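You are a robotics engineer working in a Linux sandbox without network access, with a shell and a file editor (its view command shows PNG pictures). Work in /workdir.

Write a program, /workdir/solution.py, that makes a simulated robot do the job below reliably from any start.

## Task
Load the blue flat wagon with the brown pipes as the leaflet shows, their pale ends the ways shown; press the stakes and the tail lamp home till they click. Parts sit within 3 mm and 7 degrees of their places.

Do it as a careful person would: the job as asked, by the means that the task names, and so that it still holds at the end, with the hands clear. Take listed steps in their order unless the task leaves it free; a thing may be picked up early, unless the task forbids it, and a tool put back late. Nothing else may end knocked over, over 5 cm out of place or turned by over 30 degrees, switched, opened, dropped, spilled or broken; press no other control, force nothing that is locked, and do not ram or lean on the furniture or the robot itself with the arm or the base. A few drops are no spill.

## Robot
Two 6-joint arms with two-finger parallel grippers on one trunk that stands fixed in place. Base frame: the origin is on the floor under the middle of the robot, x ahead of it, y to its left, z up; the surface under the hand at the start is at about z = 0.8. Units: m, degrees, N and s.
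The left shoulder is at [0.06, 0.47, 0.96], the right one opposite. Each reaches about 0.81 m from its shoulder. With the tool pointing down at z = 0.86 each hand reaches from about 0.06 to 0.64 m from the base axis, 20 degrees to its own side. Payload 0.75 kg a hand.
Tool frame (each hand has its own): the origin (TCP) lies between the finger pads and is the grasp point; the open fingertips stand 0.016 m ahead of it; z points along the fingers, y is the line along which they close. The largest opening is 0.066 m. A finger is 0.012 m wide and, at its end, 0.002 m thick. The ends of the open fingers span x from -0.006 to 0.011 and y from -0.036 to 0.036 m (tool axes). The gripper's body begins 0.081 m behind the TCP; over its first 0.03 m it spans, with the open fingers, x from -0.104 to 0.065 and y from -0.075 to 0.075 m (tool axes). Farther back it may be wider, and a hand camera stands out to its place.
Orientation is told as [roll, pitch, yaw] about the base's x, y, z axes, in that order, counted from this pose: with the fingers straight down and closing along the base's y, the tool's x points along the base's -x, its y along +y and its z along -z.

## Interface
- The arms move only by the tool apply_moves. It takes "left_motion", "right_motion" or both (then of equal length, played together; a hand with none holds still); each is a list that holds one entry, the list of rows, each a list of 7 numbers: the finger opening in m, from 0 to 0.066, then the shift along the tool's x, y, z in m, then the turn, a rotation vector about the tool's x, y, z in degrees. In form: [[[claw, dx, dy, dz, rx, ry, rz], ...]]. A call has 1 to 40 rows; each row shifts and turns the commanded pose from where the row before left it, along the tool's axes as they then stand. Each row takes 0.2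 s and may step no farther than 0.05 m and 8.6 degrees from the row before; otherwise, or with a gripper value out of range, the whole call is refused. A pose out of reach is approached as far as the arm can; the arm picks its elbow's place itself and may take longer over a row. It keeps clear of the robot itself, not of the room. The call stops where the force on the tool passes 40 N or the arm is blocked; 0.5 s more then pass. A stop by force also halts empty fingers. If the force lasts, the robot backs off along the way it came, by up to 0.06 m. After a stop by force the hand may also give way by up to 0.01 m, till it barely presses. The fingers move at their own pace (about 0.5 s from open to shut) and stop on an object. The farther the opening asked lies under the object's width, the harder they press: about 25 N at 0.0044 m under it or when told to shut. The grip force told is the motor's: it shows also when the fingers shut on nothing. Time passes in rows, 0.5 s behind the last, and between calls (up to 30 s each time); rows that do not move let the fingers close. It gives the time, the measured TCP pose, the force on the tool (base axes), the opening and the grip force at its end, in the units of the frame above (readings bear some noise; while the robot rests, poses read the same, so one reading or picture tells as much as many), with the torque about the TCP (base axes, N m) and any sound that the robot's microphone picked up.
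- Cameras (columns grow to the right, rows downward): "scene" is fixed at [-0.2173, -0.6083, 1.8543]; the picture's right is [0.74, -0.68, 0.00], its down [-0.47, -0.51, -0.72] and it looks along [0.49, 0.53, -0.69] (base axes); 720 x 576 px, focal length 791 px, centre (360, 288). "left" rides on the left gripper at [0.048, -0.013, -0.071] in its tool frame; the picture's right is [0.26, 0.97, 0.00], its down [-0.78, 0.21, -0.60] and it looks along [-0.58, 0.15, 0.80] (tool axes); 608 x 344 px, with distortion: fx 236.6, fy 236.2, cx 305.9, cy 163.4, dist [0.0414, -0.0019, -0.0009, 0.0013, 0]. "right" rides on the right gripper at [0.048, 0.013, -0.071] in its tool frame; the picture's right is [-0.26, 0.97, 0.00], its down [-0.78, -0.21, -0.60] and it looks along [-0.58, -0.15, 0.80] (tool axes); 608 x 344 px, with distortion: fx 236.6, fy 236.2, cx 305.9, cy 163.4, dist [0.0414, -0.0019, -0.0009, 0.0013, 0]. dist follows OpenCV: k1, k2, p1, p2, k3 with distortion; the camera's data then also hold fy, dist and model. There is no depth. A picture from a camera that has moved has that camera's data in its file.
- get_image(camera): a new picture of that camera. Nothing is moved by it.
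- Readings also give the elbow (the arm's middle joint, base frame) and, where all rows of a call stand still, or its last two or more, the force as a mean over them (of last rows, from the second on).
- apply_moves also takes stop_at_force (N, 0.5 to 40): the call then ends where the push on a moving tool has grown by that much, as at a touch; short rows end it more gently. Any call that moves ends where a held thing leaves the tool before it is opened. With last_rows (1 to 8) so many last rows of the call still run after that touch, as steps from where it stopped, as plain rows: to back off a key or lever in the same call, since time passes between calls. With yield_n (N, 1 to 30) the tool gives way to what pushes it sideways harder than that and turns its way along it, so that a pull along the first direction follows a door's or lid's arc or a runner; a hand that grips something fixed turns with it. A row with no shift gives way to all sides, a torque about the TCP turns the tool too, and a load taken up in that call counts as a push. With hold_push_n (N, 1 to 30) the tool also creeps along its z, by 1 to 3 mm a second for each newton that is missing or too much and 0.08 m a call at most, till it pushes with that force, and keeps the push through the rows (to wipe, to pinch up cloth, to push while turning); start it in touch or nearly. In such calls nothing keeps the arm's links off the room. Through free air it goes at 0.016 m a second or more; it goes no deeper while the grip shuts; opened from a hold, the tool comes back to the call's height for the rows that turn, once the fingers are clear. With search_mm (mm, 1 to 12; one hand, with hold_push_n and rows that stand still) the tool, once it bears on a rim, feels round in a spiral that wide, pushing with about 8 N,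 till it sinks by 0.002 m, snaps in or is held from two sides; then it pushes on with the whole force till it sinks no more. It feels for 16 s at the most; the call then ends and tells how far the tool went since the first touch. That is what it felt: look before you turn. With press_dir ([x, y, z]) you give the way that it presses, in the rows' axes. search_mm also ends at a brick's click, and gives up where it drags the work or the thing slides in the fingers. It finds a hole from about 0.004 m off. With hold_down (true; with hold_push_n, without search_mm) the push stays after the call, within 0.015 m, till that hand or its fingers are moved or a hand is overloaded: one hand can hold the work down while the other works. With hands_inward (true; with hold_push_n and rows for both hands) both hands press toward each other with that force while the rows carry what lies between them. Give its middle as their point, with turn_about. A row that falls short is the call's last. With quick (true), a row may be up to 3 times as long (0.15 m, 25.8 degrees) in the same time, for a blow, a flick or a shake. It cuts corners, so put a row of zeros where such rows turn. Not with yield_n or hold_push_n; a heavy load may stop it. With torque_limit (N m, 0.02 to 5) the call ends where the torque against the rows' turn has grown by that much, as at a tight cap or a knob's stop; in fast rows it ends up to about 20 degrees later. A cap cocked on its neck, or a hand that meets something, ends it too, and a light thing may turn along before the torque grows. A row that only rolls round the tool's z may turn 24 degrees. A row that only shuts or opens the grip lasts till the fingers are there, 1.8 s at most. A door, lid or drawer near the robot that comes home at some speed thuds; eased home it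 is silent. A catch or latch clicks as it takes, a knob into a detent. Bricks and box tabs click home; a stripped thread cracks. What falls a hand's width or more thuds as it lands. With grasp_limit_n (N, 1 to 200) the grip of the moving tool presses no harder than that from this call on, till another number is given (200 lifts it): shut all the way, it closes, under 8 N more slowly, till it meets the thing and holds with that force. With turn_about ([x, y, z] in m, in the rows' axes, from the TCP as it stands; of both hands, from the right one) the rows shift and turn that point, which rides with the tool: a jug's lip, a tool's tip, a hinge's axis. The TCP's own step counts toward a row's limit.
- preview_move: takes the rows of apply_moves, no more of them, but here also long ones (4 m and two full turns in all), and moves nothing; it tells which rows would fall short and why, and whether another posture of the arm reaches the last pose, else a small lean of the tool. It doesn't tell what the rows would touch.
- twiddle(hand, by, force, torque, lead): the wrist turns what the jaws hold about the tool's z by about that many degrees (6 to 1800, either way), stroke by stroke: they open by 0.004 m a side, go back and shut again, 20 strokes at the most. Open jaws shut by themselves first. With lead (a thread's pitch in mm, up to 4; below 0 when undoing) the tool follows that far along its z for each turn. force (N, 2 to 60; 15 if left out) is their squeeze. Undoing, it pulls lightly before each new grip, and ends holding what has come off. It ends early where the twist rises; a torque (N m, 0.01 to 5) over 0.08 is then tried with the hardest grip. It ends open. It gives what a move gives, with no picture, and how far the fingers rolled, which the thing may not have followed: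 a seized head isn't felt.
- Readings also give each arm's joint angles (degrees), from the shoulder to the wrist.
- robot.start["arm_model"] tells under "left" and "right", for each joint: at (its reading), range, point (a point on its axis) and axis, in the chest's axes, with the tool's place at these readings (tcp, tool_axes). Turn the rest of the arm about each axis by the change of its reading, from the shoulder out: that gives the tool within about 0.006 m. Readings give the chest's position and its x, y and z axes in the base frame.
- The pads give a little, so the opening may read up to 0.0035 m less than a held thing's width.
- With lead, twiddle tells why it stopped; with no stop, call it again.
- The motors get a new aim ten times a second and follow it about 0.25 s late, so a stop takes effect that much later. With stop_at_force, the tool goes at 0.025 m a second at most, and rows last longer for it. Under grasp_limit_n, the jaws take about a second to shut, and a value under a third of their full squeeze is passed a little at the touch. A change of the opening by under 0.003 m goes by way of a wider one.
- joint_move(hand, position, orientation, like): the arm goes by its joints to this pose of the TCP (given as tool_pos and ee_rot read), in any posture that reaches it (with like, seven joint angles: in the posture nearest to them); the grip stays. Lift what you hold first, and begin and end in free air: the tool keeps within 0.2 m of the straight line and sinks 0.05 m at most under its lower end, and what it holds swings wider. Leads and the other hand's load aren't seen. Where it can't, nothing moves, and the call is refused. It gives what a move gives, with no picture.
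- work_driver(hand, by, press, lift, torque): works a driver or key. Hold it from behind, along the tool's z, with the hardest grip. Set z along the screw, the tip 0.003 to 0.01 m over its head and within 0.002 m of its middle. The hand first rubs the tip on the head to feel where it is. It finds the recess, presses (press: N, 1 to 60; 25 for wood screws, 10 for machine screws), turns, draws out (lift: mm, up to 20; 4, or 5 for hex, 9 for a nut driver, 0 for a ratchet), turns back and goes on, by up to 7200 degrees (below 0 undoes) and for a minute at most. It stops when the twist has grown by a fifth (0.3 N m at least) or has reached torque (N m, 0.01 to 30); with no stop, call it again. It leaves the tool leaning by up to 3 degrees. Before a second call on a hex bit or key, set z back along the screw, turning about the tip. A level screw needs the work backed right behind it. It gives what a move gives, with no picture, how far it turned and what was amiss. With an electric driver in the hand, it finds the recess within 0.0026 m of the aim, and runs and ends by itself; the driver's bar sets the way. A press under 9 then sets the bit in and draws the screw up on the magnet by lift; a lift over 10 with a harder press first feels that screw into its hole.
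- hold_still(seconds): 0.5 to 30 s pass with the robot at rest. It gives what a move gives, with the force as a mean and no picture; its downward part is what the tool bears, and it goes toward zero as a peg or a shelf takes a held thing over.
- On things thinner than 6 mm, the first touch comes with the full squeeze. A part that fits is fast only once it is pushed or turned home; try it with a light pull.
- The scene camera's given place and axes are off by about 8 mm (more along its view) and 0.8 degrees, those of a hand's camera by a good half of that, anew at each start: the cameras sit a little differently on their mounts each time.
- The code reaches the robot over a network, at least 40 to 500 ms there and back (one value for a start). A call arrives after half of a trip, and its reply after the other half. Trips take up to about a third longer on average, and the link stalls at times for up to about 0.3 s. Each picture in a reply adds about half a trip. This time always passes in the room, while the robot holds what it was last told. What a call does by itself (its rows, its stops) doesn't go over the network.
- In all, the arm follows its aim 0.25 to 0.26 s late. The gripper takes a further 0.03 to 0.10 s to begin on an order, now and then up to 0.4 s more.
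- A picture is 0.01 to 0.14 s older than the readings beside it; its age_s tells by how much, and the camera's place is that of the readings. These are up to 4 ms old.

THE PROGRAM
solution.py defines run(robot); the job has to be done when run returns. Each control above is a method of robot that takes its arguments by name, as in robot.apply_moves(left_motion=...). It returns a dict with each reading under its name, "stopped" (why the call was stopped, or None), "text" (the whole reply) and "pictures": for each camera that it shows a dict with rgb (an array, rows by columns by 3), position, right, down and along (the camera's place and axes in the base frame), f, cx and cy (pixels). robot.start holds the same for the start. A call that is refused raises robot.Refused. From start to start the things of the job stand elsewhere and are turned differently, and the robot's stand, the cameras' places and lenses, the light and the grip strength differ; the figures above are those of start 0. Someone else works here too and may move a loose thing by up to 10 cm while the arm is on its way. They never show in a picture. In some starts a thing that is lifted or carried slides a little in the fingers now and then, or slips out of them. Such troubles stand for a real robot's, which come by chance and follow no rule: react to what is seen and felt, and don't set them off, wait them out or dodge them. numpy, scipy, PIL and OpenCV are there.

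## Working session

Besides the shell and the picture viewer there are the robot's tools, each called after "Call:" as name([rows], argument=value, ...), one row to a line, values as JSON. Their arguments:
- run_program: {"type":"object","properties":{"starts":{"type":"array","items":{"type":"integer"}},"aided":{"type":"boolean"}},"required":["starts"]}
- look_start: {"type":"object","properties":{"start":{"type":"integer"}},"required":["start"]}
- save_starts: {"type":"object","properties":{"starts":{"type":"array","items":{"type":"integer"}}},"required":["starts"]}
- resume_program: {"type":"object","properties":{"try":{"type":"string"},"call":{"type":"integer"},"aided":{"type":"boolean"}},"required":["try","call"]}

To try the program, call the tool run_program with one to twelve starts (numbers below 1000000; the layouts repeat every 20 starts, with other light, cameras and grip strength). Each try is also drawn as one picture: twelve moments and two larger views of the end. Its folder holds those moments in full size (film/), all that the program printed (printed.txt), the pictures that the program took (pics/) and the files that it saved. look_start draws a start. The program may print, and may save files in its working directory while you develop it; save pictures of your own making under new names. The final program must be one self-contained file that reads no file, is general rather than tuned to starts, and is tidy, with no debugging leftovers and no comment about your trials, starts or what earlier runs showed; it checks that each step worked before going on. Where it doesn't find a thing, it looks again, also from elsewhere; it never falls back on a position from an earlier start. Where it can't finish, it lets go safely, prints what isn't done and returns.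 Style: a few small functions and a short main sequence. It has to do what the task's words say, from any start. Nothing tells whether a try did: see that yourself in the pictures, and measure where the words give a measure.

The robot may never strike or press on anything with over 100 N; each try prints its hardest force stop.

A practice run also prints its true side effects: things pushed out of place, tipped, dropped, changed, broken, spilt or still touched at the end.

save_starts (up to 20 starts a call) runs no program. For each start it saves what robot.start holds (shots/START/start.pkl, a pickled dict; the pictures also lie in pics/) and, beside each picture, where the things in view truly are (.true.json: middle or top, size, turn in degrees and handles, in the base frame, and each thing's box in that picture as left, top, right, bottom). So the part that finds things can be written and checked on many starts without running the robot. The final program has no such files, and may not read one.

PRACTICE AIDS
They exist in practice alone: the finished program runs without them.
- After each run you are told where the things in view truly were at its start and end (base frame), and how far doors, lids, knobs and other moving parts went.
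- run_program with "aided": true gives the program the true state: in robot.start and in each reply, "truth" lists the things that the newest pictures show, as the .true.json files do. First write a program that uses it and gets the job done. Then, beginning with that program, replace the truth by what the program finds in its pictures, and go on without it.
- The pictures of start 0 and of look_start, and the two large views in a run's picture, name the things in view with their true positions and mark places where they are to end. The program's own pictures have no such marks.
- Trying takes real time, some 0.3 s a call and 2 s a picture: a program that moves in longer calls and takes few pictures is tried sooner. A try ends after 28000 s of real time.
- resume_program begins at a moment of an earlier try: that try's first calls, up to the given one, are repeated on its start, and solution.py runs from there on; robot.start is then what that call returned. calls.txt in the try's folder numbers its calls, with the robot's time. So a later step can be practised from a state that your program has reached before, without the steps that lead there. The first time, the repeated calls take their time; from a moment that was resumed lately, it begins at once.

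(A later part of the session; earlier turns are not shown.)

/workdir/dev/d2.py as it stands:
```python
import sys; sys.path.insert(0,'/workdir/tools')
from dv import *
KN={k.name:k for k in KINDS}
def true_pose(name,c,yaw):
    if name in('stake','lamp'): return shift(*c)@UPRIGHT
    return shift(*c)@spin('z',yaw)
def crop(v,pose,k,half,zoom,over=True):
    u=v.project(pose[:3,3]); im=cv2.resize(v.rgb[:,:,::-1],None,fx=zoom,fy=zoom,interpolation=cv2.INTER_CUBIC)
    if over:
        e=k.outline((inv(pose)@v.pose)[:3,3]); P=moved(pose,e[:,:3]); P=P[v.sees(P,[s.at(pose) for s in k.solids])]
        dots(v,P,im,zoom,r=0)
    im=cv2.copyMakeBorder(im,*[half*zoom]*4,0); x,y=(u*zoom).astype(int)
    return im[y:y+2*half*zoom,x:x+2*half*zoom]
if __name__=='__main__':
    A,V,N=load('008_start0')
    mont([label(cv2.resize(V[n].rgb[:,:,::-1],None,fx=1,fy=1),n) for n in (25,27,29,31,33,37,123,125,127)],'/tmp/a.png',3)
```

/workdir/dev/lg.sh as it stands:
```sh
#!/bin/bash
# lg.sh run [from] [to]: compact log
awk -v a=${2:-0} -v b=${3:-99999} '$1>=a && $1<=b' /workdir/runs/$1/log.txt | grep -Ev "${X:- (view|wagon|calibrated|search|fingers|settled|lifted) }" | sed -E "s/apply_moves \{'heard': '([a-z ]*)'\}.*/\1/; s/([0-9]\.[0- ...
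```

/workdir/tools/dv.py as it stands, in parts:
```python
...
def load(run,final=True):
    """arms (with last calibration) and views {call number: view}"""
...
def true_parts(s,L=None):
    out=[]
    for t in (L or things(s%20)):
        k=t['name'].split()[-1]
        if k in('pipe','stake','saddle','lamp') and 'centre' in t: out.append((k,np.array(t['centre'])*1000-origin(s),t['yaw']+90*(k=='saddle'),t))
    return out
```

Call:
run_program(starts=[80,81,86,87,88,89,90,92,93,94,99,82], aided=true)

```text
start 80: the program ran to its end; ended at 1560 s after 642 calls; force stops 0; side effects: none; picture: runs/026_start80/film.png
truly, at the start (base frame, m): brown pipe middle [0.33, -0.13, 0.83], turned -90.0 degrees; brown pipe middle [0.377, -0.13, 0.83], turned -90.0 degrees; wooden saddle middle [0.568, 0.113, 0.82], turned 28.0 degrees; wooden saddle middle [0.349, 0.04, 0.82], turned -85.0 degrees; brown pipe middle [0.424, -0.13, 0.83], turned -90.0 degrees; brown pipe middle [0.471, -0.13, 0.83], turned -90.0 degrees; wooden saddle middle [0.544, 0.012, 0.82], turned 2.0 degrees; wooden saddle middle [0.396, -0.017, 0.82], turned 89.0 degrees; brown pipe middle [0.518, -0.13, 0.83], turned -90.0 degrees; brown pipe middle [0.565, -0.13, 0.83], turned -90.0 degrees; yellow stake middle [0.35, 0.325, 0.854], turned -90.0 degrees; yellow stake middle [0.35, 0.279, 0.854], turned -90.0 degrees; yellow stake middle [0.35, 0.233, 0.854], turned -90.0 degrees; yellow stake middle [0.35, 0.187, 0.854], turned -90.0 degrees; red tail lamp middle [0.361, 0.438, 0.826], turned 168.0 degrees; blue flat wagon middle [0.492, 0.096, 0.855], turned -90.0 degrees
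truly, at the end (base frame, m): brown pipe middle [0.511, 0.095, 0.881], turned -90.0 degrees; brown pipe middle [0.474, 0.095, 0.881], turned -90.0 degrees; wooden saddle middle [0.547, 0.197, 0.822], turned 0.0 degrees; wooden saddle middle [0.492, 0.053, 0.925], turned -90.0 degrees; brown pipe middle [0.448, -0.146, 0.829], turned -90.0 degrees; brown pipe middle [0.473, 0.095, 0.908], turned 90.0 degrees; wooden saddle middle [0.492, 0.137, 0.898], turned 90.0 degrees; wooden saddle middle [0.492, 0.052, 0.898], turned 90.0 degrees; brown pipe middle [0.409, -0.175, 0.841], turned -30.0 degrees; brown pipe middle [0.51, 0.094, 0.908], turned 90.0 degrees; yellow stake middle [0.454, 0.052, 0.906], turned -114.0 degrees; yellow stake middle [0.53, 0.136, 0.906], turned -114.0 degrees; yellow stake middle [0.53, 0.052, 0.906], turned -102.0 degrees; yellow stake middle [0.454, 0.136, 0.906], turned -77.0 degrees; red tail lamp middle [0.361, 0.438, 0.826], turned 168.0 degrees; leaflet middle [0.493, 0.446, 0.947], turned -90.0 degrees
truly, parts that move: signal arm turns from 0 (shut) to 45 (open) degrees: -0 at the start, -0 to -0 on the way, -0 at the end; blue flat wagon second wheelset turns from 0 (shut) to 360 (open) degrees: 0.5 at the start, 0.3 to 5.1 on the way, 5.1 at the end; signal lever turns from 0 (shut) to 45 (open) degrees: -0 at the start, -0 to -0 on the way, -0 at the end
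Setback: the left arm was stopped (stopped in row 10 (left hand): the held thing left the tool; the commanded pose is now the measured one).
Setback: no saddle can be brought to its place.
Setback: the fingers did not get the pipe.
Setback: the fingers did not get the pipe.
Setback: the right arm was stopped (stopped in row 13 (right hand): the held thing left the tool; the commanded pose is now the measured one).
Setback: the right arm was stopped (stopped in row 19 (right hand): the held thing left the tool; the commanded pose is now the measured one).
Setback: the fingers did not get the pipe.
Setback: the fingers did not get the pipe.
Not finished: no saddle can be brought to its place. Still to go on the wagon: saddle, pipe, pipe, lamp.
1560 642 226

start 81: the program ran to its end; ended at 1755 s after 774 calls; force stops 0; side effects: none; picture: runs/026_start81/film.png
truly, at the start (base frame, m): brown pipe middle [0.33, -0.13, 0.83], turned -90.0 degrees; brown pipe middle [0.377, -0.13, 0.83], turned -90.0 degrees; wooden saddle middle [0.403, 0.135, 0.82], turned -76.0 degrees; wooden saddle middle [0.331, 0.097, 0.82], turned 176.0 degrees; brown pipe middle [0.424, -0.13, 0.83], turned -90.0 degrees; brown pipe middle [0.471, -0.13, 0.83], turned -90.0 degrees; wooden saddle middle [0.364, 0.032, 0.82], turned -90.0 degrees; wooden saddle middle [0.578, 0.051, 0.82], turned 154.0 degrees; brown pipe middle [0.518, -0.13, 0.83], turned -90.0 degrees; brown pipe middle [0.565, -0.13, 0.83], turned -90.0 degrees; yellow stake middle [0.35, 0.325, 0.854], turned -90.0 degrees; yellow stake middle [0.35, 0.279, 0.854], turned -90.0 degrees; yellow stake middle [0.35, 0.233, 0.854], turned -90.0 degrees; yellow stake middle [0.35, 0.187,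 0.854], turned -90.0 degrees; red tail lamp middle [0.332, 0.457, 0.826], turned 41.0 degrees; blue flat wagon middle [0.492, 0.096, 0.855], turned -90.0 degrees
truly, at the end (base frame, m): brown pipe middle [0.511, 0.095, 0.882], turned -90.0 degrees; brown pipe middle [0.474, 0.094, 0.881], turned -90.0 degrees; wooden saddle middle [0.492, 0.054, 0.925], turned -90.0 degrees; wooden saddle middle [0.493, 0.137, 0.898], turned 90.0 degrees; brown pipe middle [0.512, 0.097, 0.908], turned 90.0 degrees; brown pipe middle [0.474, 0.096, 0.908], turned 90.0 degrees; wooden saddle middle [0.493, 0.053, 0.898], turned -90.0 degrees; wooden saddle middle [0.394, 0.065, 0.821], turned 67.0 degrees; brown pipe middle [0.518, -0.13, 0.83], turned -90.0 degrees; brown pipe middle [0.565, -0.13, 0.83], turned -90.0 degrees; yellow stake middle [0.455, 0.053, 0.906], turned -116.0 degrees; yellow stake middle [0.531, 0.137, 0.906], turned -111.0 degrees; yellow stake middle [0.455, 0.137, 0.906], turned -90.0 degrees; yellow stake middle [0.531, 0.053, 0.906], turned -114.0 degrees; red tail lamp middle [0.332, 0.457, 0.826], turned 41.0 degrees; leaflet middle [0.493, 0.446, 0.947], turned -90.0 degrees
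truly, parts that move: blue flat wagon second wheelset turns from 0 (shut) to 360 (open) degrees: 0 at the start, -0.4 to 2.3 on the way, 2.3 at the end; signal arm turns from 0 (shut) to 45 (open) degrees: -0 at the start, -0 to -0 on the way, -0 at the end; green locomotive second wheelset turns from 0 (shut) to 360 (open) degrees: -0 at the start, -0 to -0 on the way, -0 at the end; signal lever turns from 0 (shut) to 45 (open) degrees: -0 at the start, -0 to -0 on the way, -0 at the end; blue flat wagon first wheelset turns from 0 (shut) to 360 (open) degrees: -0.1 at the start, -0.1 to -0.1 on the way, -0.1 at the end; stick knob turns from 0 (shut) to 90 (open) degrees: 0 at the start, 0 to 0 on the way, 0 at the end
Setback: the saddle is not where it was.
Setback: the pipe lies the other way round.
Setback: the pipe lies the other way round.
Setback: the saddle does not go in.
Setback: the saddle does not go in.
Setback: the saddle does not go in.
Setback: the saddle does not go in.
Setback: the fingers did not get the saddle.
Setback: the fingers did not get the saddle.
Setback: the fingers did not get the saddle.
Not finished: no saddle is to be found. Still to go on the wagon: saddle, pipe, pipe, lamp.
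1755 774 169

start 86: the program ran to its end; ended at 1185 s after 457 calls; force stops 0; side effects: none; picture: runs/026_start86/film.png
truly, at the start (base frame, m): brown pipe middle [0.33, -0.13, 0.83], turned -90.0 degrees; brown pipe middle [0.377, -0.13, 0.83], turned -90.0 degrees; wooden saddle middle [0.366, 0.115, 0.82], turned 81.0 degrees; wooden saddle middle [0.364, 0.08, 0.82], turned -90.0 degrees; brown pipe middle [0.424, -0.13, 0.83], turned -90.0 degrees; brown pipe middle [0.471, -0.13, 0.83], turned -90.0 degrees; wooden saddle middle [0.565, 0.018, 0.82], turned 36.0 degrees; wooden saddle middle [0.349, 0.018, 0.82], turned -100.0 degrees; brown pipe middle [0.518, -0.13, 0.83], turned -90.0 degrees; brown pipe middle [0.565, -0.13, 0.83], turned -90.0 degrees; yellow stake middle [0.35, 0.325, 0.854], turned -90.0 degrees; yellow stake middle [0.35, 0.279, 0.854], turned -90.0 degrees; yellow stake middle [0.35, 0.233, 0.854], turned -90.0 degrees; yellow stake middle [0.35, 0.187, 0.854], turned -90.0 degrees; red tail lamp middle [0.35, 0.38, 0.826], turned -90.0 degrees; blue flat wagon middle [0.492, 0.096, 0.855], turned -90.0 degrees
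truly, at the end (base frame, m): brown pipe middle [0.511, 0.093, 0.881], turned -90.0 degrees; brown pipe middle [0.474, 0.095, 0.882], turned -90.0 degrees; wooden saddle middle [0.492, 0.053, 0.925], turned 90.0 degrees; wooden saddle middle [0.493, 0.136, 0.898], turned -90.0 degrees; brown pipe middle [0.511, 0.093, 0.908], turned 90.0 degrees; brown pipe middle [0.474, 0.095, 0.908], turned 90.0 degrees; wooden saddle middle [0.622, 0.048, 0.806], turned 155.0 degrees; yellow stake middle [0.53, 0.136, 0.906], turned -127.0 degrees; yellow stake middle [0.53, 0.052, 0.906], turned -66.0 degrees; red tail lamp middle [0.35, 0.38, 0.826], turned -90.0 degrees; leaflet middle [0.493, 0.446, 0.947], turned -90.0 degrees; pipe loading board middle [0.447, 0.22, 0.831], turned -90.0 degrees; blue flat wagon middle [0.492, 0.096, 0.855], turned -90.0 degrees
truly, parts that move: signal arm turns from 0 (shut) to 45 (open) degrees: -0 at the start, -0 to -0 on the way, -0 at the end; signal lever turns from 0 (shut) to 45 (open) degrees: -0 at the start, -0 to -0 on the way, -0 at the end; blue flat wagon second wheelset turns from 0 (shut) to 360 (open) degrees: -0.5 at the start, -0.5 to 1.4 on the way, 1.4 at the end; blue flat wagon first wheelset turns from 0 (shut) to 360 (open) degrees: -0.4 at the start, -0.4 to -0.4 on the way, -0.4 at the end
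Setback: the fingers did not get the saddle.
Setback: the fingers did not get the saddle.
Not finished: no saddle is to be found. Still to go on the wagon: saddle, pipe, pipe, lamp.
1185 457 110

start 87: the program ran to its end; ended at 1366 s after 553 calls; force stops 0; side effects: none; picture: runs/026_start87/film.png
truly, at the start (base frame, m): brown pipe middle [0.33, -0.13, 0.83], turned -90.0 degrees; brown pipe middle [0.377, -0.13, 0.83], turned -90.0 degrees; wooden saddle middle [0.378, 0.139, 0.82], turned -124.0 degrees; wooden saddle middle [0.364, 0.08, 0.82], turned -90.0 degrees; brown pipe middle [0.424, -0.13, 0.83], turned -90.0 degrees; brown pipe middle [0.471, -0.13, 0.83], turned -90.0 degrees; wooden saddle middle [0.364, 0.032, 0.82], turned -90.0 degrees; wooden saddle middle [0.577, 0.09, 0.82], turned -9.0 degrees; brown pipe middle [0.518, -0.13, 0.83], turned -90.0 degrees; brown pipe middle [0.566, -0.042, 0.828], turned -91.0 degrees; yellow stake middle [0.35, 0.325, 0.854], turned -90.0 degrees; yellow stake middle [0.35, 0.279, 0.854], turned -90.0 degrees; yellow stake middle [0.35, 0.233, 0.854], turned -90.0 degrees; yellow stake middle [0.35, 0.187, 0.854], turned -90.0 degrees; red tail lamp middle [0.384, 0.208, 0.826], turned -70.0 degrees; blue flat wagon middle [0.492, 0.096, 0.855], turned -90.0 degrees
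truly, at the end (base frame, m): brown pipe middle [0.51, 0.093, 0.881], turned -90.0 degrees; brown pipe middle [0.473, 0.093, 0.881], turned -90.0 degrees; wooden saddle middle [0.492, 0.052, 0.898], turned -90.0 degrees; wooden saddle middle [0.492, 0.136, 0.898], turned -90.0 degrees; brown pipe middle [0.51, 0.093, 0.908], turned 90.0 degrees; brown pipe middle [0.473, 0.095, 0.908], turned 90.0 degrees; wooden saddle middle [0.491, 0.052, 0.925], turned -90.0 degrees; wooden saddle middle [0.56, 0.116, 0.82], turned -12.0 degrees; brown pipe middle [0.518, -0.13, 0.83], turned -90.0 degrees; brown pipe middle [0.565, -0.042, 0.828], turned -91.0 degrees; yellow stake middle [0.453, 0.052, 0.906], turned -113.0 degrees; yellow stake middle [0.529, 0.136, 0.906], turned -116.0 degrees; yellow stake middle [0.453, 0.136, 0.906], turned -91.0 degrees; yellow stake middle [0.529, 0.052, 0.906], turned -127.0 degrees; red tail lamp middle [0.384, 0.208, 0.826], turned -70.0 degrees; leaflet middle [0.471, 0.457, 0.947], turned -94.0 degrees
truly, parts that move: blue flat wagon first wheelset turns from 0 (shut) to 360 (open) degrees: -0 at the start, -1.8 to 3.7 on the way, 3.4 at the end; blue flat wagon second wheelset turns from 0 (shut) to 360 (open) degrees: 0 at the start, -0.9 to 6.6 on the way, 6.6 at the end; signal arm turns from 0 (shut) to 45 (open) degrees: -0 at the start, -0 to -0 on the way, -0 at the end; signal lever turns from 0 (shut) to 45 (open) degrees: -0 at the start, -0 to -0 on the way, -0 at the end
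Setback: the fingers did not get the saddle.
Setback: the fingers did not get the saddle.
Setback: the fingers did not get the saddle.
Setback: the fingers did not get the saddle.
Setback: the fingers did not get the saddle.
Setback: the fingers did not get the saddle.
Setback: the fingers did not get the saddle.
Setback: the fingers did not get the saddle.
Setback: the fingers did not get the saddle.
Setback: the fingers did not get the saddle.
Setback: the fingers did not get the saddle.
Setback: the fingers did not get the saddle.
Not finished: no saddle can be brought to its place. Still to go on the wagon: saddle, pipe, pipe, lamp.
1366 553 214

start 88: the program ran to its end; ended at 1274 s after 546 calls; force stops 0; side effects: none; picture: runs/026_start88/film.png
truly, at the start (base frame, m): brown pipe middle [0.38, -0.03, 0.83], turned -90.0 degrees; brown pipe middle [0.427, -0.03, 0.83], turned -90.0 degrees; wooden saddle middle [0.479, 0.26, 0.82], turned -160.0 degrees; brown pipe middle [0.474, -0.03, 0.83], turned -90.0 degrees; brown pipe middle [0.521, -0.03, 0.83], turned -90.0 degrees; wooden saddle middle [0.398, 0.214, 0.82], turned -45.0 degrees; wooden saddle middle [0.388, 0.083, 0.82], turned -108.0 degrees; brown pipe middle [0.568, -0.03, 0.83], turned -90.0 degrees; brown pipe middle [0.615, -0.03, 0.83], turned -90.0 degrees; yellow stake middle [0.4, 0.425, 0.854], turned -90.0 degrees; yellow stake middle [0.4, 0.379, 0.854], turned -90.0 degrees; yellow stake middle [0.4, 0.333, 0.854], turned -90.0 degrees; yellow stake middle [0.4, 0.287, 0.854], turned -90.0 degrees; red tail lamp middle [0.38, 0.518, 0.826], turned 18.0 degrees; leaflet middle [0.543, 0.546, 0.947], turned -90.0 degrees; pipe loading board middle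 [0.497, 0.32, 0.831], turned -90.0 degrees
truly, at the end (base frame, m): brown pipe middle [0.56, 0.196, 0.881], turned -90.0 degrees; brown pipe middle [0.523, 0.196, 0.881], turned -90.0 degrees; brown pipe middle [0.559, 0.196, 0.908], turned 90.0 degrees; brown pipe middle [0.522, 0.199, 0.908], turned 90.0 degrees; wooden saddle middle [0.541, 0.154, 0.925], turned -90.0 degrees; wooden saddle middle [0.541, 0.154, 0.898], turned -90.0 degrees; brown pipe middle [0.56, 0.196, 0.935], turned -90.0 degrees; brown pipe middle [0.523, 0.204, 0.935], turned -90.0 degrees; yellow stake middle [0.503, 0.154, 0.906], turned -126.0 degrees; yellow stake middle [0.579, 0.154, 0.906], turned -114.0 degrees; yellow stake middle [0.579, 0.238, 0.906], turned -54.0 degrees; red tail lamp middle [0.541, 0.097, 0.879], turned -53.0 degrees; leaflet middle [0.543, 0.546, 0.947], turned -90.0 degrees; pipe loading board middle [0.497, 0.32, 0.831], turned -90.0 degrees; blue flat wagon middle [0.541, 0.197, 0.855], turned -90.0 degrees
truly, parts that move: signal arm turns from 0 (shut) to 45 (open) degrees: -0 at the start, -0 to -0 on the way, -0 at the end; blue flat wagon second wheelset turns from 0 (shut) to 360 (open) degrees: 0 at the start, -2.2 to 3 on the way, -1.2 at the end; green locomotive second wheelset turns from 0 (shut) to 360 (open) degrees: -0 at the start, -0 to -0 on the way, -0 at the end; signal lever turns from 0 (shut) to 45 (open) degrees: -0 at the start, -0 to -0 on the way, -0 at the end
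1274 546 131

start 89: the program ran to its end; ended at 1049 s after 443 calls; force stops 0; side effects: none; picture: runs/026_start89/film.png
truly, at the start (base frame, m): brown pipe middle [0.28, -0.13, 0.83], turned -90.0 degrees; brown pipe middle [0.327, -0.13, 0.83], turned -90.0 degrees; wooden saddle middle [0.386, 0.013, 0.82], turned -2.0 degrees; wooden saddle middle [0.314, 0.08, 0.82], turned -90.0 degrees; brown pipe middle [0.374, -0.13, 0.83], turned -90.0 degrees; brown pipe middle [0.421, -0.13, 0.83], turned -90.0 degrees; wooden saddle middle [0.314, 0.032, 0.82], turned -90.0 degrees; wooden saddle middle [0.314, -0.016, 0.82], turned -90.0 degrees; brown pipe middle [0.468, -0.13, 0.83], turned -90.0 degrees; brown pipe middle [0.515, -0.13, 0.83], turned -90.0 degrees; yellow stake middle [0.3, 0.325, 0.854], turned -90.0 degrees; yellow stake middle [0.3, 0.279, 0.854], turned -90.0 degrees; yellow stake middle [0.3, 0.233, 0.854], turned -90.0 degrees; yellow stake middle [0.3, 0.187, 0.854], turned -90.0 degrees; red tail lamp middle [0.353, 0.17, 0.826], turned 172.0 degrees; blue flat wagon middle [0.442, 0.096, 0.855], turned -90.0 degrees
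truly, at the end (base frame, m): brown pipe middle [0.424, 0.095, 0.881], turned -90.0 degrees; wooden saddle middle [0.442, 0.138, 0.925], turned 90.0 degrees; wooden saddle middle [0.442, 0.137, 0.898], turned -90.0 degrees; brown pipe middle [0.461, 0.097, 0.908], turned 90.0 degrees; brown pipe middle [0.424, 0.097, 0.908], turned 90.0 degrees; wooden saddle middle [0.442, 0.053, 0.925], turned -90.0 degrees; brown pipe middle [0.423, 0.096, 0.935], turned -90.0 degrees; brown pipe middle [0.46, 0.096, 0.935], turned -90.0 degrees; yellow stake middle [0.404, 0.053, 0.906], turned -114.0 degrees; yellow stake middle [0.48, 0.054, 0.906], turned -102.0 degrees; yellow stake middle [0.48, 0.138, 0.906], turned -89.0 degrees; yellow stake middle [0.404, 0.137, 0.906], turned -78.0 degrees; leaflet middle [0.443, 0.446, 0.947], turned -90.0 degrees; pipe loading board middle [0.397, 0.22, 0.831], turned -90.0 degrees; signal arm middle [0.561, -0.158, 1.0], turned to -0.0 degrees (shut 0.0, open 45.0); blue flat wagon middle [0.442, 0.097, 0.855], turned -90.0 degrees
truly, parts that move: signal arm turns from 0 (shut) to 45 (open) degrees: -0 at the start, -0 to -0 on the way, -0 at the end; blue flat wagon second wheelset turns from 0 (shut) to 360 (open) degrees: 0 at the start, -1.7 to 0 on the way, -0.1 at the end; signal lever turns from 0 (shut) to 45 (open) degrees: -0 at the start, -0 to -0 on the way, -0 at the end
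Setback: the fingers did not get the saddle.
1049 443 118

start 90: the program ran to its end; ended at 2513 s after 1026 calls; force stops 0; side effects: none; picture: runs/026_start90/film.png
truly, at the start (base frame, m): brown pipe middle [0.28, -0.13, 0.83], turned -90.0 degrees; brown pipe middle [0.327, -0.13, 0.83], turned -90.0 degrees; wooden saddle middle [0.519, 0.091, 0.82], turned -16.0 degrees; wooden saddle middle [0.303, 0.118, 0.82], turned -156.0 degrees; brown pipe middle [0.374, -0.13, 0.83], turned -90.0 degrees; brown pipe middle [0.421, -0.13, 0.83], turned -90.0 degrees; wooden saddle middle [0.314, 0.032, 0.82], turned -90.0 degrees; wooden saddle middle [0.314, -0.016, 0.82], turned -90.0 degrees; brown pipe middle [0.468, -0.13, 0.83], turned -90.0 degrees; brown pipe middle [0.515, -0.13, 0.83], turned -90.0 degrees; yellow stake middle [0.3, 0.325, 0.854], turned -90.0 degrees; yellow stake middle [0.3, 0.279, 0.854], turned -90.0 degrees; yellow stake middle [0.3, 0.233, 0.854], turned -90.0 degrees; yellow stake middle [0.3, 0.187, 0.854], turned -90.0 degrees; red tail lamp middle [0.35, 0.125, 0.826], turned -48.0 degrees; blue flat wagon middle [0.442, 0.096, 0.855], turned -90.0 degrees
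truly, at the end (base frame, m): brown pipe middle [0.425, 0.096, 0.881], turned -90.0 degrees; wooden saddle middle [0.361, 0.152, 0.82], turned 122.0 degrees; wooden saddle middle [0.445, 0.138, 0.885], turned -89.0 degrees; brown pipe middle [0.463, 0.093, 0.907], turned 88.0 degrees; brown pipe middle [0.439, 0.119, 0.907], turned 92.0 degrees; wooden saddle middle [0.444, 0.052, 0.899], turned -90.0 degrees; brown pipe middle [0.469, -0.13, 0.83], turned -90.0 degrees; brown pipe middle [0.516, -0.13, 0.83], turned -90.0 degrees; yellow stake middle [0.405, 0.136, 0.906], turned -53.0 degrees; yellow stake middle [0.405, 0.052, 0.906], turned -114.0 degrees; yellow stake middle [0.481, 0.136, 0.906], turned -101.0 degrees; leaflet middle [0.443, 0.446, 0.947], turned -90.0 degrees; pipe loading board middle [0.397, 0.22, 0.831], turned -90.0 degrees; blue flat wagon middle [0.443, 0.096, 0.855], turned -90.0 degrees
truly, parts that move: signal arm turns from 0 (shut) to 45 (open) degrees: -0 at the start, -0 to -0 on the way, -0 at the end; signal lever turns from 0 (shut) to 45 (open) degrees: -0 at the start, -0 to -0 on the way, -0 at the end; blue flat wagon second wheelset turns from 0 (shut) to 360 (open) degrees: -1.2 at the start, -1.2 to 5.9 on the way, 5.9 at the end; digger stick turns from 0 (shut) to 28 (open) degrees: -0 at the start, -0 to -0 on the way, -0 at the end; blue flat wagon first wheelset turns from 0 (shut) to 360 (open) degrees: 4.1 at the start, 4.1 to 4.1 on the way, 4.1 at the end
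Setback: the right arm was stopped (stopped in row 1 (right hand): the held thing left the tool; the commanded pose is now the measured one).
Setback: the saddle does not go in.
Setback: the saddle does not go in.
Setback: the fingers did not get the saddle.
Setback: the fingers did not get the saddle.
Setback: the fingers did not get the saddle.
Setback: the fingers did not get the saddle.
Setback: the saddle does not go in.
Setback: the saddle is not where it was.
Setback: the saddle does not go in.
Setback: the saddle does not go in.
Not finished: a saddle could not be put in place. Still to go on the wagon: saddle, saddle, pipe, pipe, lamp.
2513 1026 212

start 92: the program ran to its end; ended at 1031 s after 456 calls; force stops 0; side effects: none; picture: runs/026_start92/film.png
truly, at the start (base frame, m): brown pipe middle [0.33, -0.13, 0.83], turned -90.0 degrees; brown pipe middle [0.377, -0.13, 0.83], turned -90.0 degrees; wooden saddle middle [0.577, -0.005, 0.82], turned -123.0 degrees; wooden saddle middle [0.364, 0.08, 0.82], turned -90.0 degrees; brown pipe middle [0.424, -0.13, 0.83], turned -90.0 degrees; brown pipe middle [0.471, -0.13, 0.83], turned -90.0 degrees; wooden saddle middle [0.364, 0.032, 0.82], turned -90.0 degrees; wooden saddle middle [0.393, 0.114, 0.82], turned -97.0 degrees; brown pipe middle [0.518, -0.13, 0.83], turned -90.0 degrees; brown pipe middle [0.565, -0.13, 0.83], turned -90.0 degrees; yellow stake middle [0.35, 0.325, 0.854], turned -90.0 degrees; yellow stake middle [0.35, 0.279, 0.854], turned -90.0 degrees; yellow stake middle [0.35, 0.233, 0.854], turned -90.0 degrees; yellow stake middle [0.35, 0.187, 0.854], turned -90.0 degrees; red tail lamp middle [0.352, 0.414, 0.826], turned -116.0 degrees;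 blue flat wagon middle [0.492, 0.096, 0.855], turned -90.0 degrees
truly, at the end (base frame, m): brown pipe middle [0.511, 0.095, 0.881], turned -90.0 degrees; brown pipe middle [0.474, 0.096, 0.881], turned -90.0 degrees; wooden saddle middle [0.493, 0.137, 0.898], turned -90.0 degrees; wooden saddle middle [0.492, 0.137, 0.925], turned -89.0 degrees; brown pipe middle [0.511, 0.095, 0.908], turned 90.0 degrees; brown pipe middle [0.474, 0.096, 0.908], turned 90.0 degrees; wooden saddle middle [0.493, 0.053, 0.925], turned -90.0 degrees; brown pipe middle [0.511, 0.094, 0.935], turned -89.0 degrees; brown pipe middle [0.474, 0.096, 0.935], turned -89.0 degrees; yellow stake middle [0.454, 0.053, 0.906], turned -114.0 degrees; yellow stake middle [0.53, 0.137, 0.906], turned -114.0 degrees; yellow stake middle [0.454, 0.137, 0.906], turned -78.0 degrees; red tail lamp middle [0.492, -0.004, 0.879], turned -152.0 degrees; leaflet middle [0.493, 0.446, 0.947], turned -90.0 degrees; pipe loading board middle [0.447, 0.22, 0.831], turned -90.0 degrees; blue flat wagon first wheelset middle [0.492, 0.161, 0.837], turned to -1.9 degrees (shut 0.0, open 360.0)
truly, parts that move: blue flat wagon second wheelset turns from 0 (shut) to 360 (open) degrees: 0 at the start, -1.1 to 3.8 on the way, 1 at the end; signal arm turns from 0 (shut) to 45 (open) degrees: -0 at the start, -0 to -0 on the way, -0 at the end; signal lever turns from 0 (shut) to 45 (open) degrees: -0 at the start, -0 to -0 on the way, -0 at the end; blue flat wagon first wheelset turns from 0 (shut) to 360 (open) degrees: -1.4 at the start, -1.9 to 2.4 on the way, -1.9 at the end
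1031 456 106

start 93: the program ran to its end; ended at 1139 s after 475 calls; force stops 0; side effects: none; picture: runs/026_start93/film.png
truly, at the start (base frame, m): brown pipe middle [0.38, -0.13, 0.83], turned -90.0 degrees; brown pipe middle [0.427, -0.13, 0.83], turned -90.0 degrees; wooden saddle middle [0.453, 0.143, 0.82], turned 67.0 degrees; wooden saddle middle [0.414, 0.08, 0.82], turned -90.0 degrees; brown pipe middle [0.474, -0.13, 0.83], turned -90.0 degrees; brown pipe middle [0.521, -0.13, 0.83], turned -90.0 degrees; wooden saddle middle [0.39, 0.017, 0.82], turned 99.0 degrees; wooden saddle middle [0.414, -0.016, 0.82], turned -90.0 degrees; brown pipe middle [0.635, 0.044, 0.825], turned 74.0 degrees; brown pipe middle [0.629, -0.153, 0.825], turned -35.0 degrees; yellow stake middle [0.4, 0.325, 0.854], turned -90.0 degrees; yellow stake middle [0.4, 0.279, 0.854], turned -90.0 degrees; yellow stake middle [0.4, 0.233, 0.854], turned -90.0 degrees; yellow stake middle [0.4, 0.187, 0.854], turned -90.0 degrees; red tail lamp middle [0.409, 0.423, 0.826], turned -15.0 degrees; blue flat wagon middle [0.542, 0.096, 0.855], turned -90.0 degrees
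truly, at the end (base frame, m): brown pipe middle [0.561, 0.095, 0.881], turned -90.0 degrees; brown pipe middle [0.523, 0.093, 0.881], turned -90.0 degrees; wooden saddle middle [0.542, 0.136, 0.898], turned 90.0 degrees; wooden saddle middle [0.543, 0.136, 0.925], turned -91.0 degrees; brown pipe middle [0.523, 0.094, 0.908], turned 90.0 degrees; brown pipe middle [0.561, 0.094, 0.935], turned -91.0 degrees; wooden saddle middle [0.542, 0.053, 0.925], turned 90.0 degrees; wooden saddle middle [0.542, 0.052, 0.898], turned -91.0 degrees; brown pipe middle [0.68, 0.029, 0.812], turned 81.0 degrees; brown pipe middle [0.56, 0.093, 0.908], turned 90.0 degrees; yellow stake middle [0.58, 0.136, 0.906], turned -102.0 degrees; yellow stake middle [0.504, 0.053, 0.906], turned -114.0 degrees; yellow stake middle [0.58, 0.052, 0.906], turned -127.0 degrees; red tail lamp middle [0.409, 0.423, 0.826], turned -15.0 degrees; leaflet middle [0.543, 0.446, 0.947], turned -90.0 degrees; pipe loading board middle [0.497, 0.22, 0.831], turned -90.0 degrees
truly, parts that move: blue flat wagon first wheelset turns from 0 (shut) to 360 (open) degrees: -0 at the start, -0 to -0 on the way, -0 at the end; signal arm turns from 0 (shut) to 45 (open) degrees: -0 at the start, -0 to -0 on the way, -0 at the end; blue flat wagon second wheelset turns from 0 (shut) to 360 (open) degrees: -1.4 at the start, -1.4 to 3.2 on the way, -0.8 at the end; signal lever turns from 0 (shut) to 45 (open) degrees: -0 at the start, -0 to -0 on the way, -0 at the end
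Setback: the fingers did not get the pipe.
Setback: no pipe can be brought to its place.
Setback: the pipe lies the other way round.
Setback: the pipe lies the other way round.
Setback: the fingers did not get the pipe.
Not finished: no pipe can be brought to its place. Still to go on the wagon: pipe, lamp.
1139 475 151

start 94: the program ran to its end; ended at 1053 s after 433 calls; force stops 0; side effects: none; picture: runs/026_start94/film.png
truly, at the start (base frame, m): brown pipe middle [0.28, -0.08, 0.83], turned -90.0 degrees; brown pipe middle [0.327, -0.08, 0.83], turned -90.0 degrees; wooden saddle middle [0.314, 0.178, 0.82], turned -90.0 degrees; wooden saddle middle [0.314, 0.13, 0.82], turned -90.0 degrees; brown pipe middle [0.374, -0.08, 0.83], turned -90.0 degrees; brown pipe middle [0.421, -0.08, 0.83], turned -90.0 degrees; wooden saddle middle [0.314, 0.082, 0.82], turned -90.0 degrees; wooden saddle middle [0.515, 0.053, 0.82], turned 28.0 degrees; brown pipe middle [0.468, -0.08, 0.83], turned -90.0 degrees; brown pipe middle [0.515, -0.08, 0.83], turned -90.0 degrees; yellow stake middle [0.3, 0.375, 0.854], turned -90.0 degrees; yellow stake middle [0.3, 0.329, 0.854], turned -90.0 degrees; yellow stake middle [0.3, 0.283, 0.854], turned -90.0 degrees; yellow stake middle [0.3, 0.237, 0.854], turned -90.0 degrees; red tail lamp middle [0.31, 0.514, 0.826], turned -108.0 degrees; blue flat wagon middle [0.442, 0.146, 0.855], turned -90.0 degrees
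truly, at the end (base frame, m): brown pipe middle [0.46, 0.145, 0.882], turned -90.0 degrees; brown pipe middle [0.423, 0.146, 0.882], turned -90.0 degrees; wooden saddle middle [0.442, 0.188, 0.925], turned -90.0 degrees; wooden saddle middle [0.442, 0.187, 0.898], turned -90.0 degrees; brown pipe middle [0.46, 0.146, 0.908], turned 90.0 degrees; brown pipe middle [0.423, 0.147, 0.908], turned 90.0 degrees; wooden saddle middle [0.441, 0.104, 0.925], turned -90.0 degrees; wooden saddle middle [0.441, 0.103, 0.898], turned 89.0 degrees; brown pipe middle [0.46, 0.148, 0.935], turned -90.0 degrees; brown pipe middle [0.423, 0.157, 0.935], turned -90.0 degrees; yellow stake middle [0.403, 0.103, 0.906], turned -87.0 degrees; yellow stake middle [0.479, 0.103, 0.906], turned -92.0 degrees; yellow stake middle [0.48, 0.187, 0.906], turned -104.0 degrees; yellow stake middle [0.404, 0.187, 0.906], turned -52.0 degrees; red tail lamp middle [0.441, 0.046, 0.879], turned 8.0 degrees; leaflet middle [0.443, 0.496, 0.947], turned -90.0 degrees
truly, parts that move: blue flat wagon first wheelset turns from 0 (shut) to 360 (open) degrees: -0 at the start, -0 to -0 on the way, -0 at the end; blue flat wagon second wheelset turns from 0 (shut) to 360 (open) degrees: 0 at the start, -20.4 to 3 on the way, -0.6 at the end; signal arm turns from 0 (shut) to 45 (open) degrees: -0 at the start, -0 to -0 on the way, -0 at the end; signal lever turns from 0 (shut) to 45 (open) degrees: -0 at the start, -0 to -0 on the way, -0 at the end
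Setback: the fingers did not get the saddle.
1053 433 128

start 99: the program ran to its end; ended at 1154 s after 519 calls; force stops 0; side effects: none; picture: runs/026_start99/film.png
truly, at the start (base frame, m): brown pipe middle [0.28, -0.08, 0.83], turned -90.0 degrees; brown pipe middle [0.327, -0.08, 0.83], turned -90.0 degrees; wooden saddle middle [0.314, 0.178, 0.82], turned -90.0 degrees; wooden saddle middle [0.314, 0.13, 0.82], turned -90.0 degrees; brown pipe middle [0.374, -0.107, 0.83], turned -90.0 degrees; brown pipe middle [0.421, -0.08, 0.83], turned -90.0 degrees; wooden saddle middle [0.514, 0.076, 0.82], turned 9.0 degrees; wooden saddle middle [0.29, 0.083, 0.82], turned -80.0 degrees; brown pipe middle [0.468, -0.08, 0.83], turned -90.0 degrees; brown pipe middle [0.515, -0.08, 0.83], turned -90.0 degrees; yellow stake middle [0.3, 0.375, 0.854], turned -90.0 degrees; yellow stake middle [0.3, 0.329, 0.854], turned -90.0 degrees; yellow stake middle [0.3, 0.283, 0.854], turned -90.0 degrees; yellow stake middle [0.3, 0.237, 0.854], turned -90.0 degrees; red tail lamp middle [0.324, 0.465, 0.826], turned -145.0 degrees; blue flat wagon middle [0.442, 0.146, 0.855], turned -90.0 degrees
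truly, at the end (base frame, m): brown pipe middle [0.46, 0.145, 0.881], turned -90.0 degrees; brown pipe middle [0.423, 0.144, 0.882], turned -90.0 degrees; wooden saddle middle [0.441, 0.187, 0.925], turned -90.0 degrees; wooden saddle middle [0.441, 0.187, 0.898], turned -90.0 degrees; brown pipe middle [0.46, 0.145, 0.908], turned 90.0 degrees; brown pipe middle [0.423, 0.144, 0.908], turned 90.0 degrees; wooden saddle middle [0.441, 0.104, 0.925], turned -90.0 degrees; wooden saddle middle [0.441, 0.103, 0.898], turned -90.0 degrees; brown pipe middle [0.46, 0.145, 0.936], turned -90.0 degrees; brown pipe middle [0.423, 0.143, 0.935], turned -90.0 degrees; yellow stake middle [0.403, 0.103, 0.906], turned -113.0 degrees; yellow stake middle [0.479, 0.103, 0.906], turned -101.0 degrees; yellow stake middle [0.479, 0.187, 0.906], turned -65.0 degrees; yellow stake middle [0.403, 0.187, 0.906], turned -78.0 degrees; red tail lamp middle [0.324, 0.465, 0.826], turned -145.0 degrees; leaflet middle [0.443, 0.496, 0.947], turned -90.0 degrees
truly, parts that move: blue flat wagon second wheelset turns from 0 (shut) to 360 (open) degrees: 0 at the start, -1.2 to 4.3 on the way, 2.4 at the end; signal arm turns from 0 (shut) to 45 (open) degrees: -0 at the start, -0 to -0 on the way, -0 at the end; signal lever turns from 0 (shut) to 45 (open) degrees: -0 at the start, -0 to -0 on the way, -0 at the end
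Setback: the fingers did not get the saddle.
Setback: the pipe does not go in.
Not finished: no pipe is to be found. Still to go on the wagon: pipe, lamp.
1154 519 135

start 82: the program ran to its end; ended at 1250 s after 587 calls; force stops 0; side effects: none; picture: runs/026_start82/film.png
truly, at the start (base frame, m): brown pipe middle [0.38, -0.08, 0.83], turned -90.0 degrees; brown pipe middle [0.427, -0.08, 0.83], turned -90.0 degrees; wooden saddle middle [0.429, 0.189, 0.82], turned -122.0 degrees; wooden saddle middle [0.414, 0.13, 0.82], turned -90.0 degrees; brown pipe middle [0.474, -0.08, 0.83], turned -90.0 degrees; brown pipe middle [0.521, -0.08, 0.83], turned -90.0 degrees; wooden saddle middle [0.426, 0.071, 0.82], turned 76.0 degrees; wooden saddle middle [0.414, 0.034, 0.82], turned -90.0 degrees; brown pipe middle [0.568, -0.08, 0.83], turned -90.0 degrees; brown pipe middle [0.615, -0.08, 0.83], turned -90.0 degrees; yellow stake middle [0.4, 0.375, 0.854], turned -90.0 degrees; yellow stake middle [0.4, 0.329, 0.854], turned -90.0 degrees; yellow stake middle [0.4, 0.283, 0.854], turned -90.0 degrees; yellow stake middle [0.4, 0.237, 0.854], turned -90.0 degrees; red tail lamp middle [0.391, 0.45, 0.826], turned 25.0 degrees; pipe loading board middle [0.497, 0.27, 0.831], turned -90.0 degrees
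truly, at the end (base frame, m): brown pipe middle [0.561, 0.146, 0.882], turned -90.0 degrees; brown pipe middle [0.524, 0.144, 0.881], turned -90.0 degrees; brown pipe middle [0.561, 0.146, 0.908], turned 90.0 degrees; brown pipe middle [0.524, 0.145, 0.909], turned 90.0 degrees; wooden saddle middle [0.543, 0.188, 0.898], turned 90.0 degrees; wooden saddle middle [0.543, 0.188, 0.925], turned -90.0 degrees; brown pipe middle [0.561, 0.146, 0.935], turned -90.0 degrees; brown pipe middle [0.524, 0.145, 0.935], turned -90.0 degrees; yellow stake middle [0.505, 0.187, 0.906], turned -94.0 degrees; yellow stake middle [0.581, 0.188, 0.906], turned -61.0 degrees; red tail lamp middle [0.543, 0.046, 0.879], turned -39.0 degrees; leaflet middle [0.543, 0.496, 0.947], turned -90.0 degrees; pipe loading board middle [0.497, 0.27, 0.831], turned -90.0 degrees; blue flat wagon first wheelset middle [0.542, 0.211, 0.837], turned to -2.5 degrees (shut 0.0, open 360.0); blue flat wagon middle [0.543, 0.147, 0.855], turned -90.0 degrees
truly, parts that move: blue flat wagon second wheelset turns from 0 (shut) to 360 (open) degrees: 0 at the start, -2 to 2.7 on the way, -1.9 at the end; signal lever turns from 0 (shut) to 45 (open) degrees: -0 at the start, -0 to -0 on the way, -0 at the end; blue flat wagon first wheelset turns from 0 (shut) to 360 (open) degrees: -2.6 at the start, -2.6 to -2.5 on the way, -2.5 at the end
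Setback: the lamp does not go in.
1250 587 120
```

```bash
cd /workdir; for s in 88 94; do echo == $s; n=$(grep -n "plan pipe" runs/026_start$s/log.txt | tail -1 | cut -d: -f2 | cut -d' ' -f1); X=" (view|wagon|calibrated|search|fingers|settled|lifted|local) " dev/lg.sh 026_start$s $n | head -24; done; cat dev/tt.py
```

```text
== 88
479 ways [22.81 22.19 31.24 44.1 43.88 32.06 31.85 30.43 30.22 20.06 22.92 24.81 33.75 33.71 27.38 29.05 28.37 28.59]
479 inspect left pipe [.85 2 .3] [-.1 0 .59] .7 .57
479 plan pipe left .64 True [0 0 0] [-19 2 120.8] [-19 0 120.8] [-0 1 -0]
482 ways [46.47 25.96]
482 before pipe [.11 -.07 -.11] .57 .73
487 gripped 20.9 [.82 -.39 .64] [-4 3.3 .3]
488 slide -1.93 [0 -1.22 .58] [-5.3 4 .8]
489 slide -1.93 [.12 .11 .98] [-6 4.1 0]
494 ways [22.51 23.81 30.12 43.92 43.66 43.2 30.58 30.24 29.8 19.42 21.34 24.89 33.89 33.95 33.88 27.46 27.41 26.53]
494 inspect left pipe [.73 -.4 .42] [-.08 0 .71] .7 .57
494 plan lamp left 4.39 True [3.74 0 -.67] [-162.96 323.58 11.13] [0 -99 64.4] [-0 1 0]
497 before lamp [.72 -.42 -.11] .58 .84
505 gripped 13.3 [.21 .25 -.8] [2.6 -.2 0]
509 inhand [.63 -.47 4.54] .6 .58 12.47 slid [.77 -.24 9.2] .7 15.76
510 lower [18.1] [-2.72 -.99 16.77] [-3.6 3.2 .6]
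511 inhand [1 -.56 5.9] .61 .58 12.88 slid [1.3 -.9 9.08] .72 16.86
512 lower [15.1 3.1] [-.39 -.62 10.28] [-.2 -1.1 7.6]
513 lower [18.1] [-1.52 -.84 23.26] [-.6 1.6 -3]
514 inhand [.95 -.54 4.34] .62 .56 12.93 slid [1.42 -.87 9.37] .72 16.6
515 lower [15.1 3.1] [-.63 -2.1 10.4] [-1.3 .4 10.2]
516 lower [18.1] [-.95 -1.8 21.38] [.3 -.3 -3]
517 inhand [.9 -.58 4.32] .61 .56 12.56 slid [1.27 -.89 8.59] .7 16.28
518 lower [15.1 3.1] [.27 -.4 9.28] [.5 -2 7.1]
519 lower [18.1] [.3 1.75 19.66] [1.1 .5 -2.4]
== 94
378 ways [29.93 31.07 35.34 48.37 48.47 48.44 40.64 40.65 35.54 27.89 29.65 32.38 41.02 40.91 41.71 38.28 38.35 34.45]
378 inspect left pipe [-.18 .97 -.14] [.38 0 .12] .6 .73
378 plan pipe right 5.71 True [0 0 0] [72.69 -225.58 16.62] [-19 0 120.8] [-0 1 -0]
381 ways [60.28 50.43]
381 before pipe [.36 .29 -.09] .68 .79
382 route 3 .15
387 gripped 21.1 [.4 -.86 .14] [3 .7 1.2]
388 route 4 .47
391 inhand [-.7 -1.38 -.72] .52 .67 20.24 slid [-1.53 -1.5 .04] .53 20.46
392 lower [20] [.39 -1.51 18.18] [1.2 .8 .9]
393 inhand [-.59 -1.23 -1.16] .55 .66 21.76 slid [-2.01 -1.05 -.8] .56 22.93
394 lower [6] [-.59 -.39 9.67] [-2 .4 3.4]
399 ways [10.96 10.71 13.21 37.29 34.34 34.38 16.42 17.25 17.17 12.92 13.58 13.56 23.25 23.27 23.44 16.03 15.17 12.98]
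399 inspect right pipe [1.45 -.4 -.27] [-1.27 .06 2.2] .56 .58
399 plan lamp left 4.25 True [3.82 0 -.57] [-131.14 369.85 11.77] [0 -99 64.4] [-0 1 0]
403 before lamp [.15 .09 -.08] .54 .84
411 gripped 13.3 [-.3 .43 -2.45] [2.4 .7 .9]
415 inhand [.63 -1.55 1.25] .54 .55 9.86 slid [1.48 -1.05 6.69] .62 14.18
416 lower [18.1] [-1.44 -1.27 17.94] [-5 7.7 -1.3]
417 inhand [.48 -.9 -.64] .5 .55 8.64 slid [1.43 -.61 7.06] .68 16.01
418 lower [15.1 3.1] [-2.2 3.18 8.71] [-6.6 6.1 9.7]
419 lower [18.1] [-2.18 .56 16.88] [-4.3 7.1 -.9]
420 inhand [1.04 -.27 5.41] .58 .5 10.15 slid [1.68 -1.48 5.97] .59 11.37
421 lower [15.1 3.1] [.03 2.5 7.28] [2.7 -3.8 11.9]
import sys; sys.path.insert(0,'/workdir/tools'); sys.path.insert(0,'/workdir/dev')
from d2 import *
run=sys.argv[1].replace('s','_start'); s=int(run.split('start')[1]); A,V,N=load(run); kind=sys.argv[2]; last=None
for n in sorted(V):
    if not int(sys.argv[3])<=n<=int(sys.argv[4]): continue
    L=[(np.round(c).astype(int).tolist(),round(y),round(t.get('tilt',0))) for k,c,y,t in true_parts(s,V[n].truth) if k==kind]
    if L!=last: print(n,' '.join(str(l).replace(',','') for l in L))
    last=L
```

```bash
cd /workdir && cat > dev/tt.py <<'E'
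# true poses per view: only the parts that changed
import sys; sys.path.insert(0,'/workdir/tools'); sys.path.insert(0,'/workdir/dev')
from d2 import *
run=sys.argv[1].replace('s','_start'); s=int(run.split('start')[1]); A,V,N=load(run); kind=sys.argv[2]; seen=[]
for n in sorted(V):
    L=[(np.round(c).astype(int).tolist(),round(y),round(t.get('tilt',0))) for k,c,y,t in true_parts(s,V[n].truth) if k==kind]
    new=[l for l in L if not any(np.abs(np.subtract(l[0],o[0])).max()<=1 and abs(l[1]-o[1])<=1 and abs(l[2]-o[2])<=1 for o in seen[-60:])]
    seen+=new
    if new and int(sys.argv[3])<=n<=int(sys.argv[4]): print(n,' '.join(str(l).replace(',','') for l in new),end=' | ')
print()
E
python dev/tt.py 026s88 pipe 470 999; python dev/tt.py 026s94 pipe 390 999; for s in 88 94 82 92 89; do echo == $s; n=$(grep -n "plan lamp" runs/026_start$s/log.txt | tail -1 | cut -d: -f2 | cut -d' ' -f1); X=" (view|wagon|calibrated|search|fingers|settled|lifted|local|ways) " dev/lg.sh 026_start$s $n | grep -c "lower .18"; done;  X=" (view|wagon|calibrated|search|fingers|settled|lifted|local|ways) " dev/lg.sh 026_start94 421 | cut -c1-100
```

```text
470 ([-21 2 150] -90 33) | 472 ([-20 1 140] -90 33) | 479 ([-20 1 121] -90 33) | 494 ([-20 -2 121] -90 34) | 514 ([-19 -1 121] -90 32) | 520 ([17 0 121] -90 35) | 532 ([18 0 67] -90 12) | 
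391 ([-21 -3 148] -90 35) | 393 ([-19 -3 138] -90 35) | 399 ([-18 -1 121] -91 33) | 420 ([-18 -1 121] -90 35) | 427 ([-18 7 121] -90 35) | 
== 88
11
== 94
3
== 82
6
== 92
1
== 89
1
421 lower [15.1 3.1] [.03 2.5 7.28] [2.7 -3.8 11.9]
422 lower [-1] [2.84 2.29 2.86] [-5 6.6 2.5]
423 lower [-4] [2.98 2.03 2.79] [-.2 1.9 5.6]
424 lower [-7] [3.08 1.93 2.6] [-1.9 4 8]
425 lower [-11] [3.28 1.84 2.51] [-5.6 7.3 9.5]
426 lower [18.1] [-2.89 -1.11 15.31] [-3.7 5.5 -1.1]
427 inhand [.07 -1.02 -1] .47 .63 8.42 slid [.64 -2.05 -1.09] .5 9.42
428 lower [15.1 3.1] [-2.23 1.18 6.16] [1.7 -3.4 9.9]
429 reply snap
429 lower [-1] [.21 2.11 2.8] [-5.2 7.2 2.9]
```

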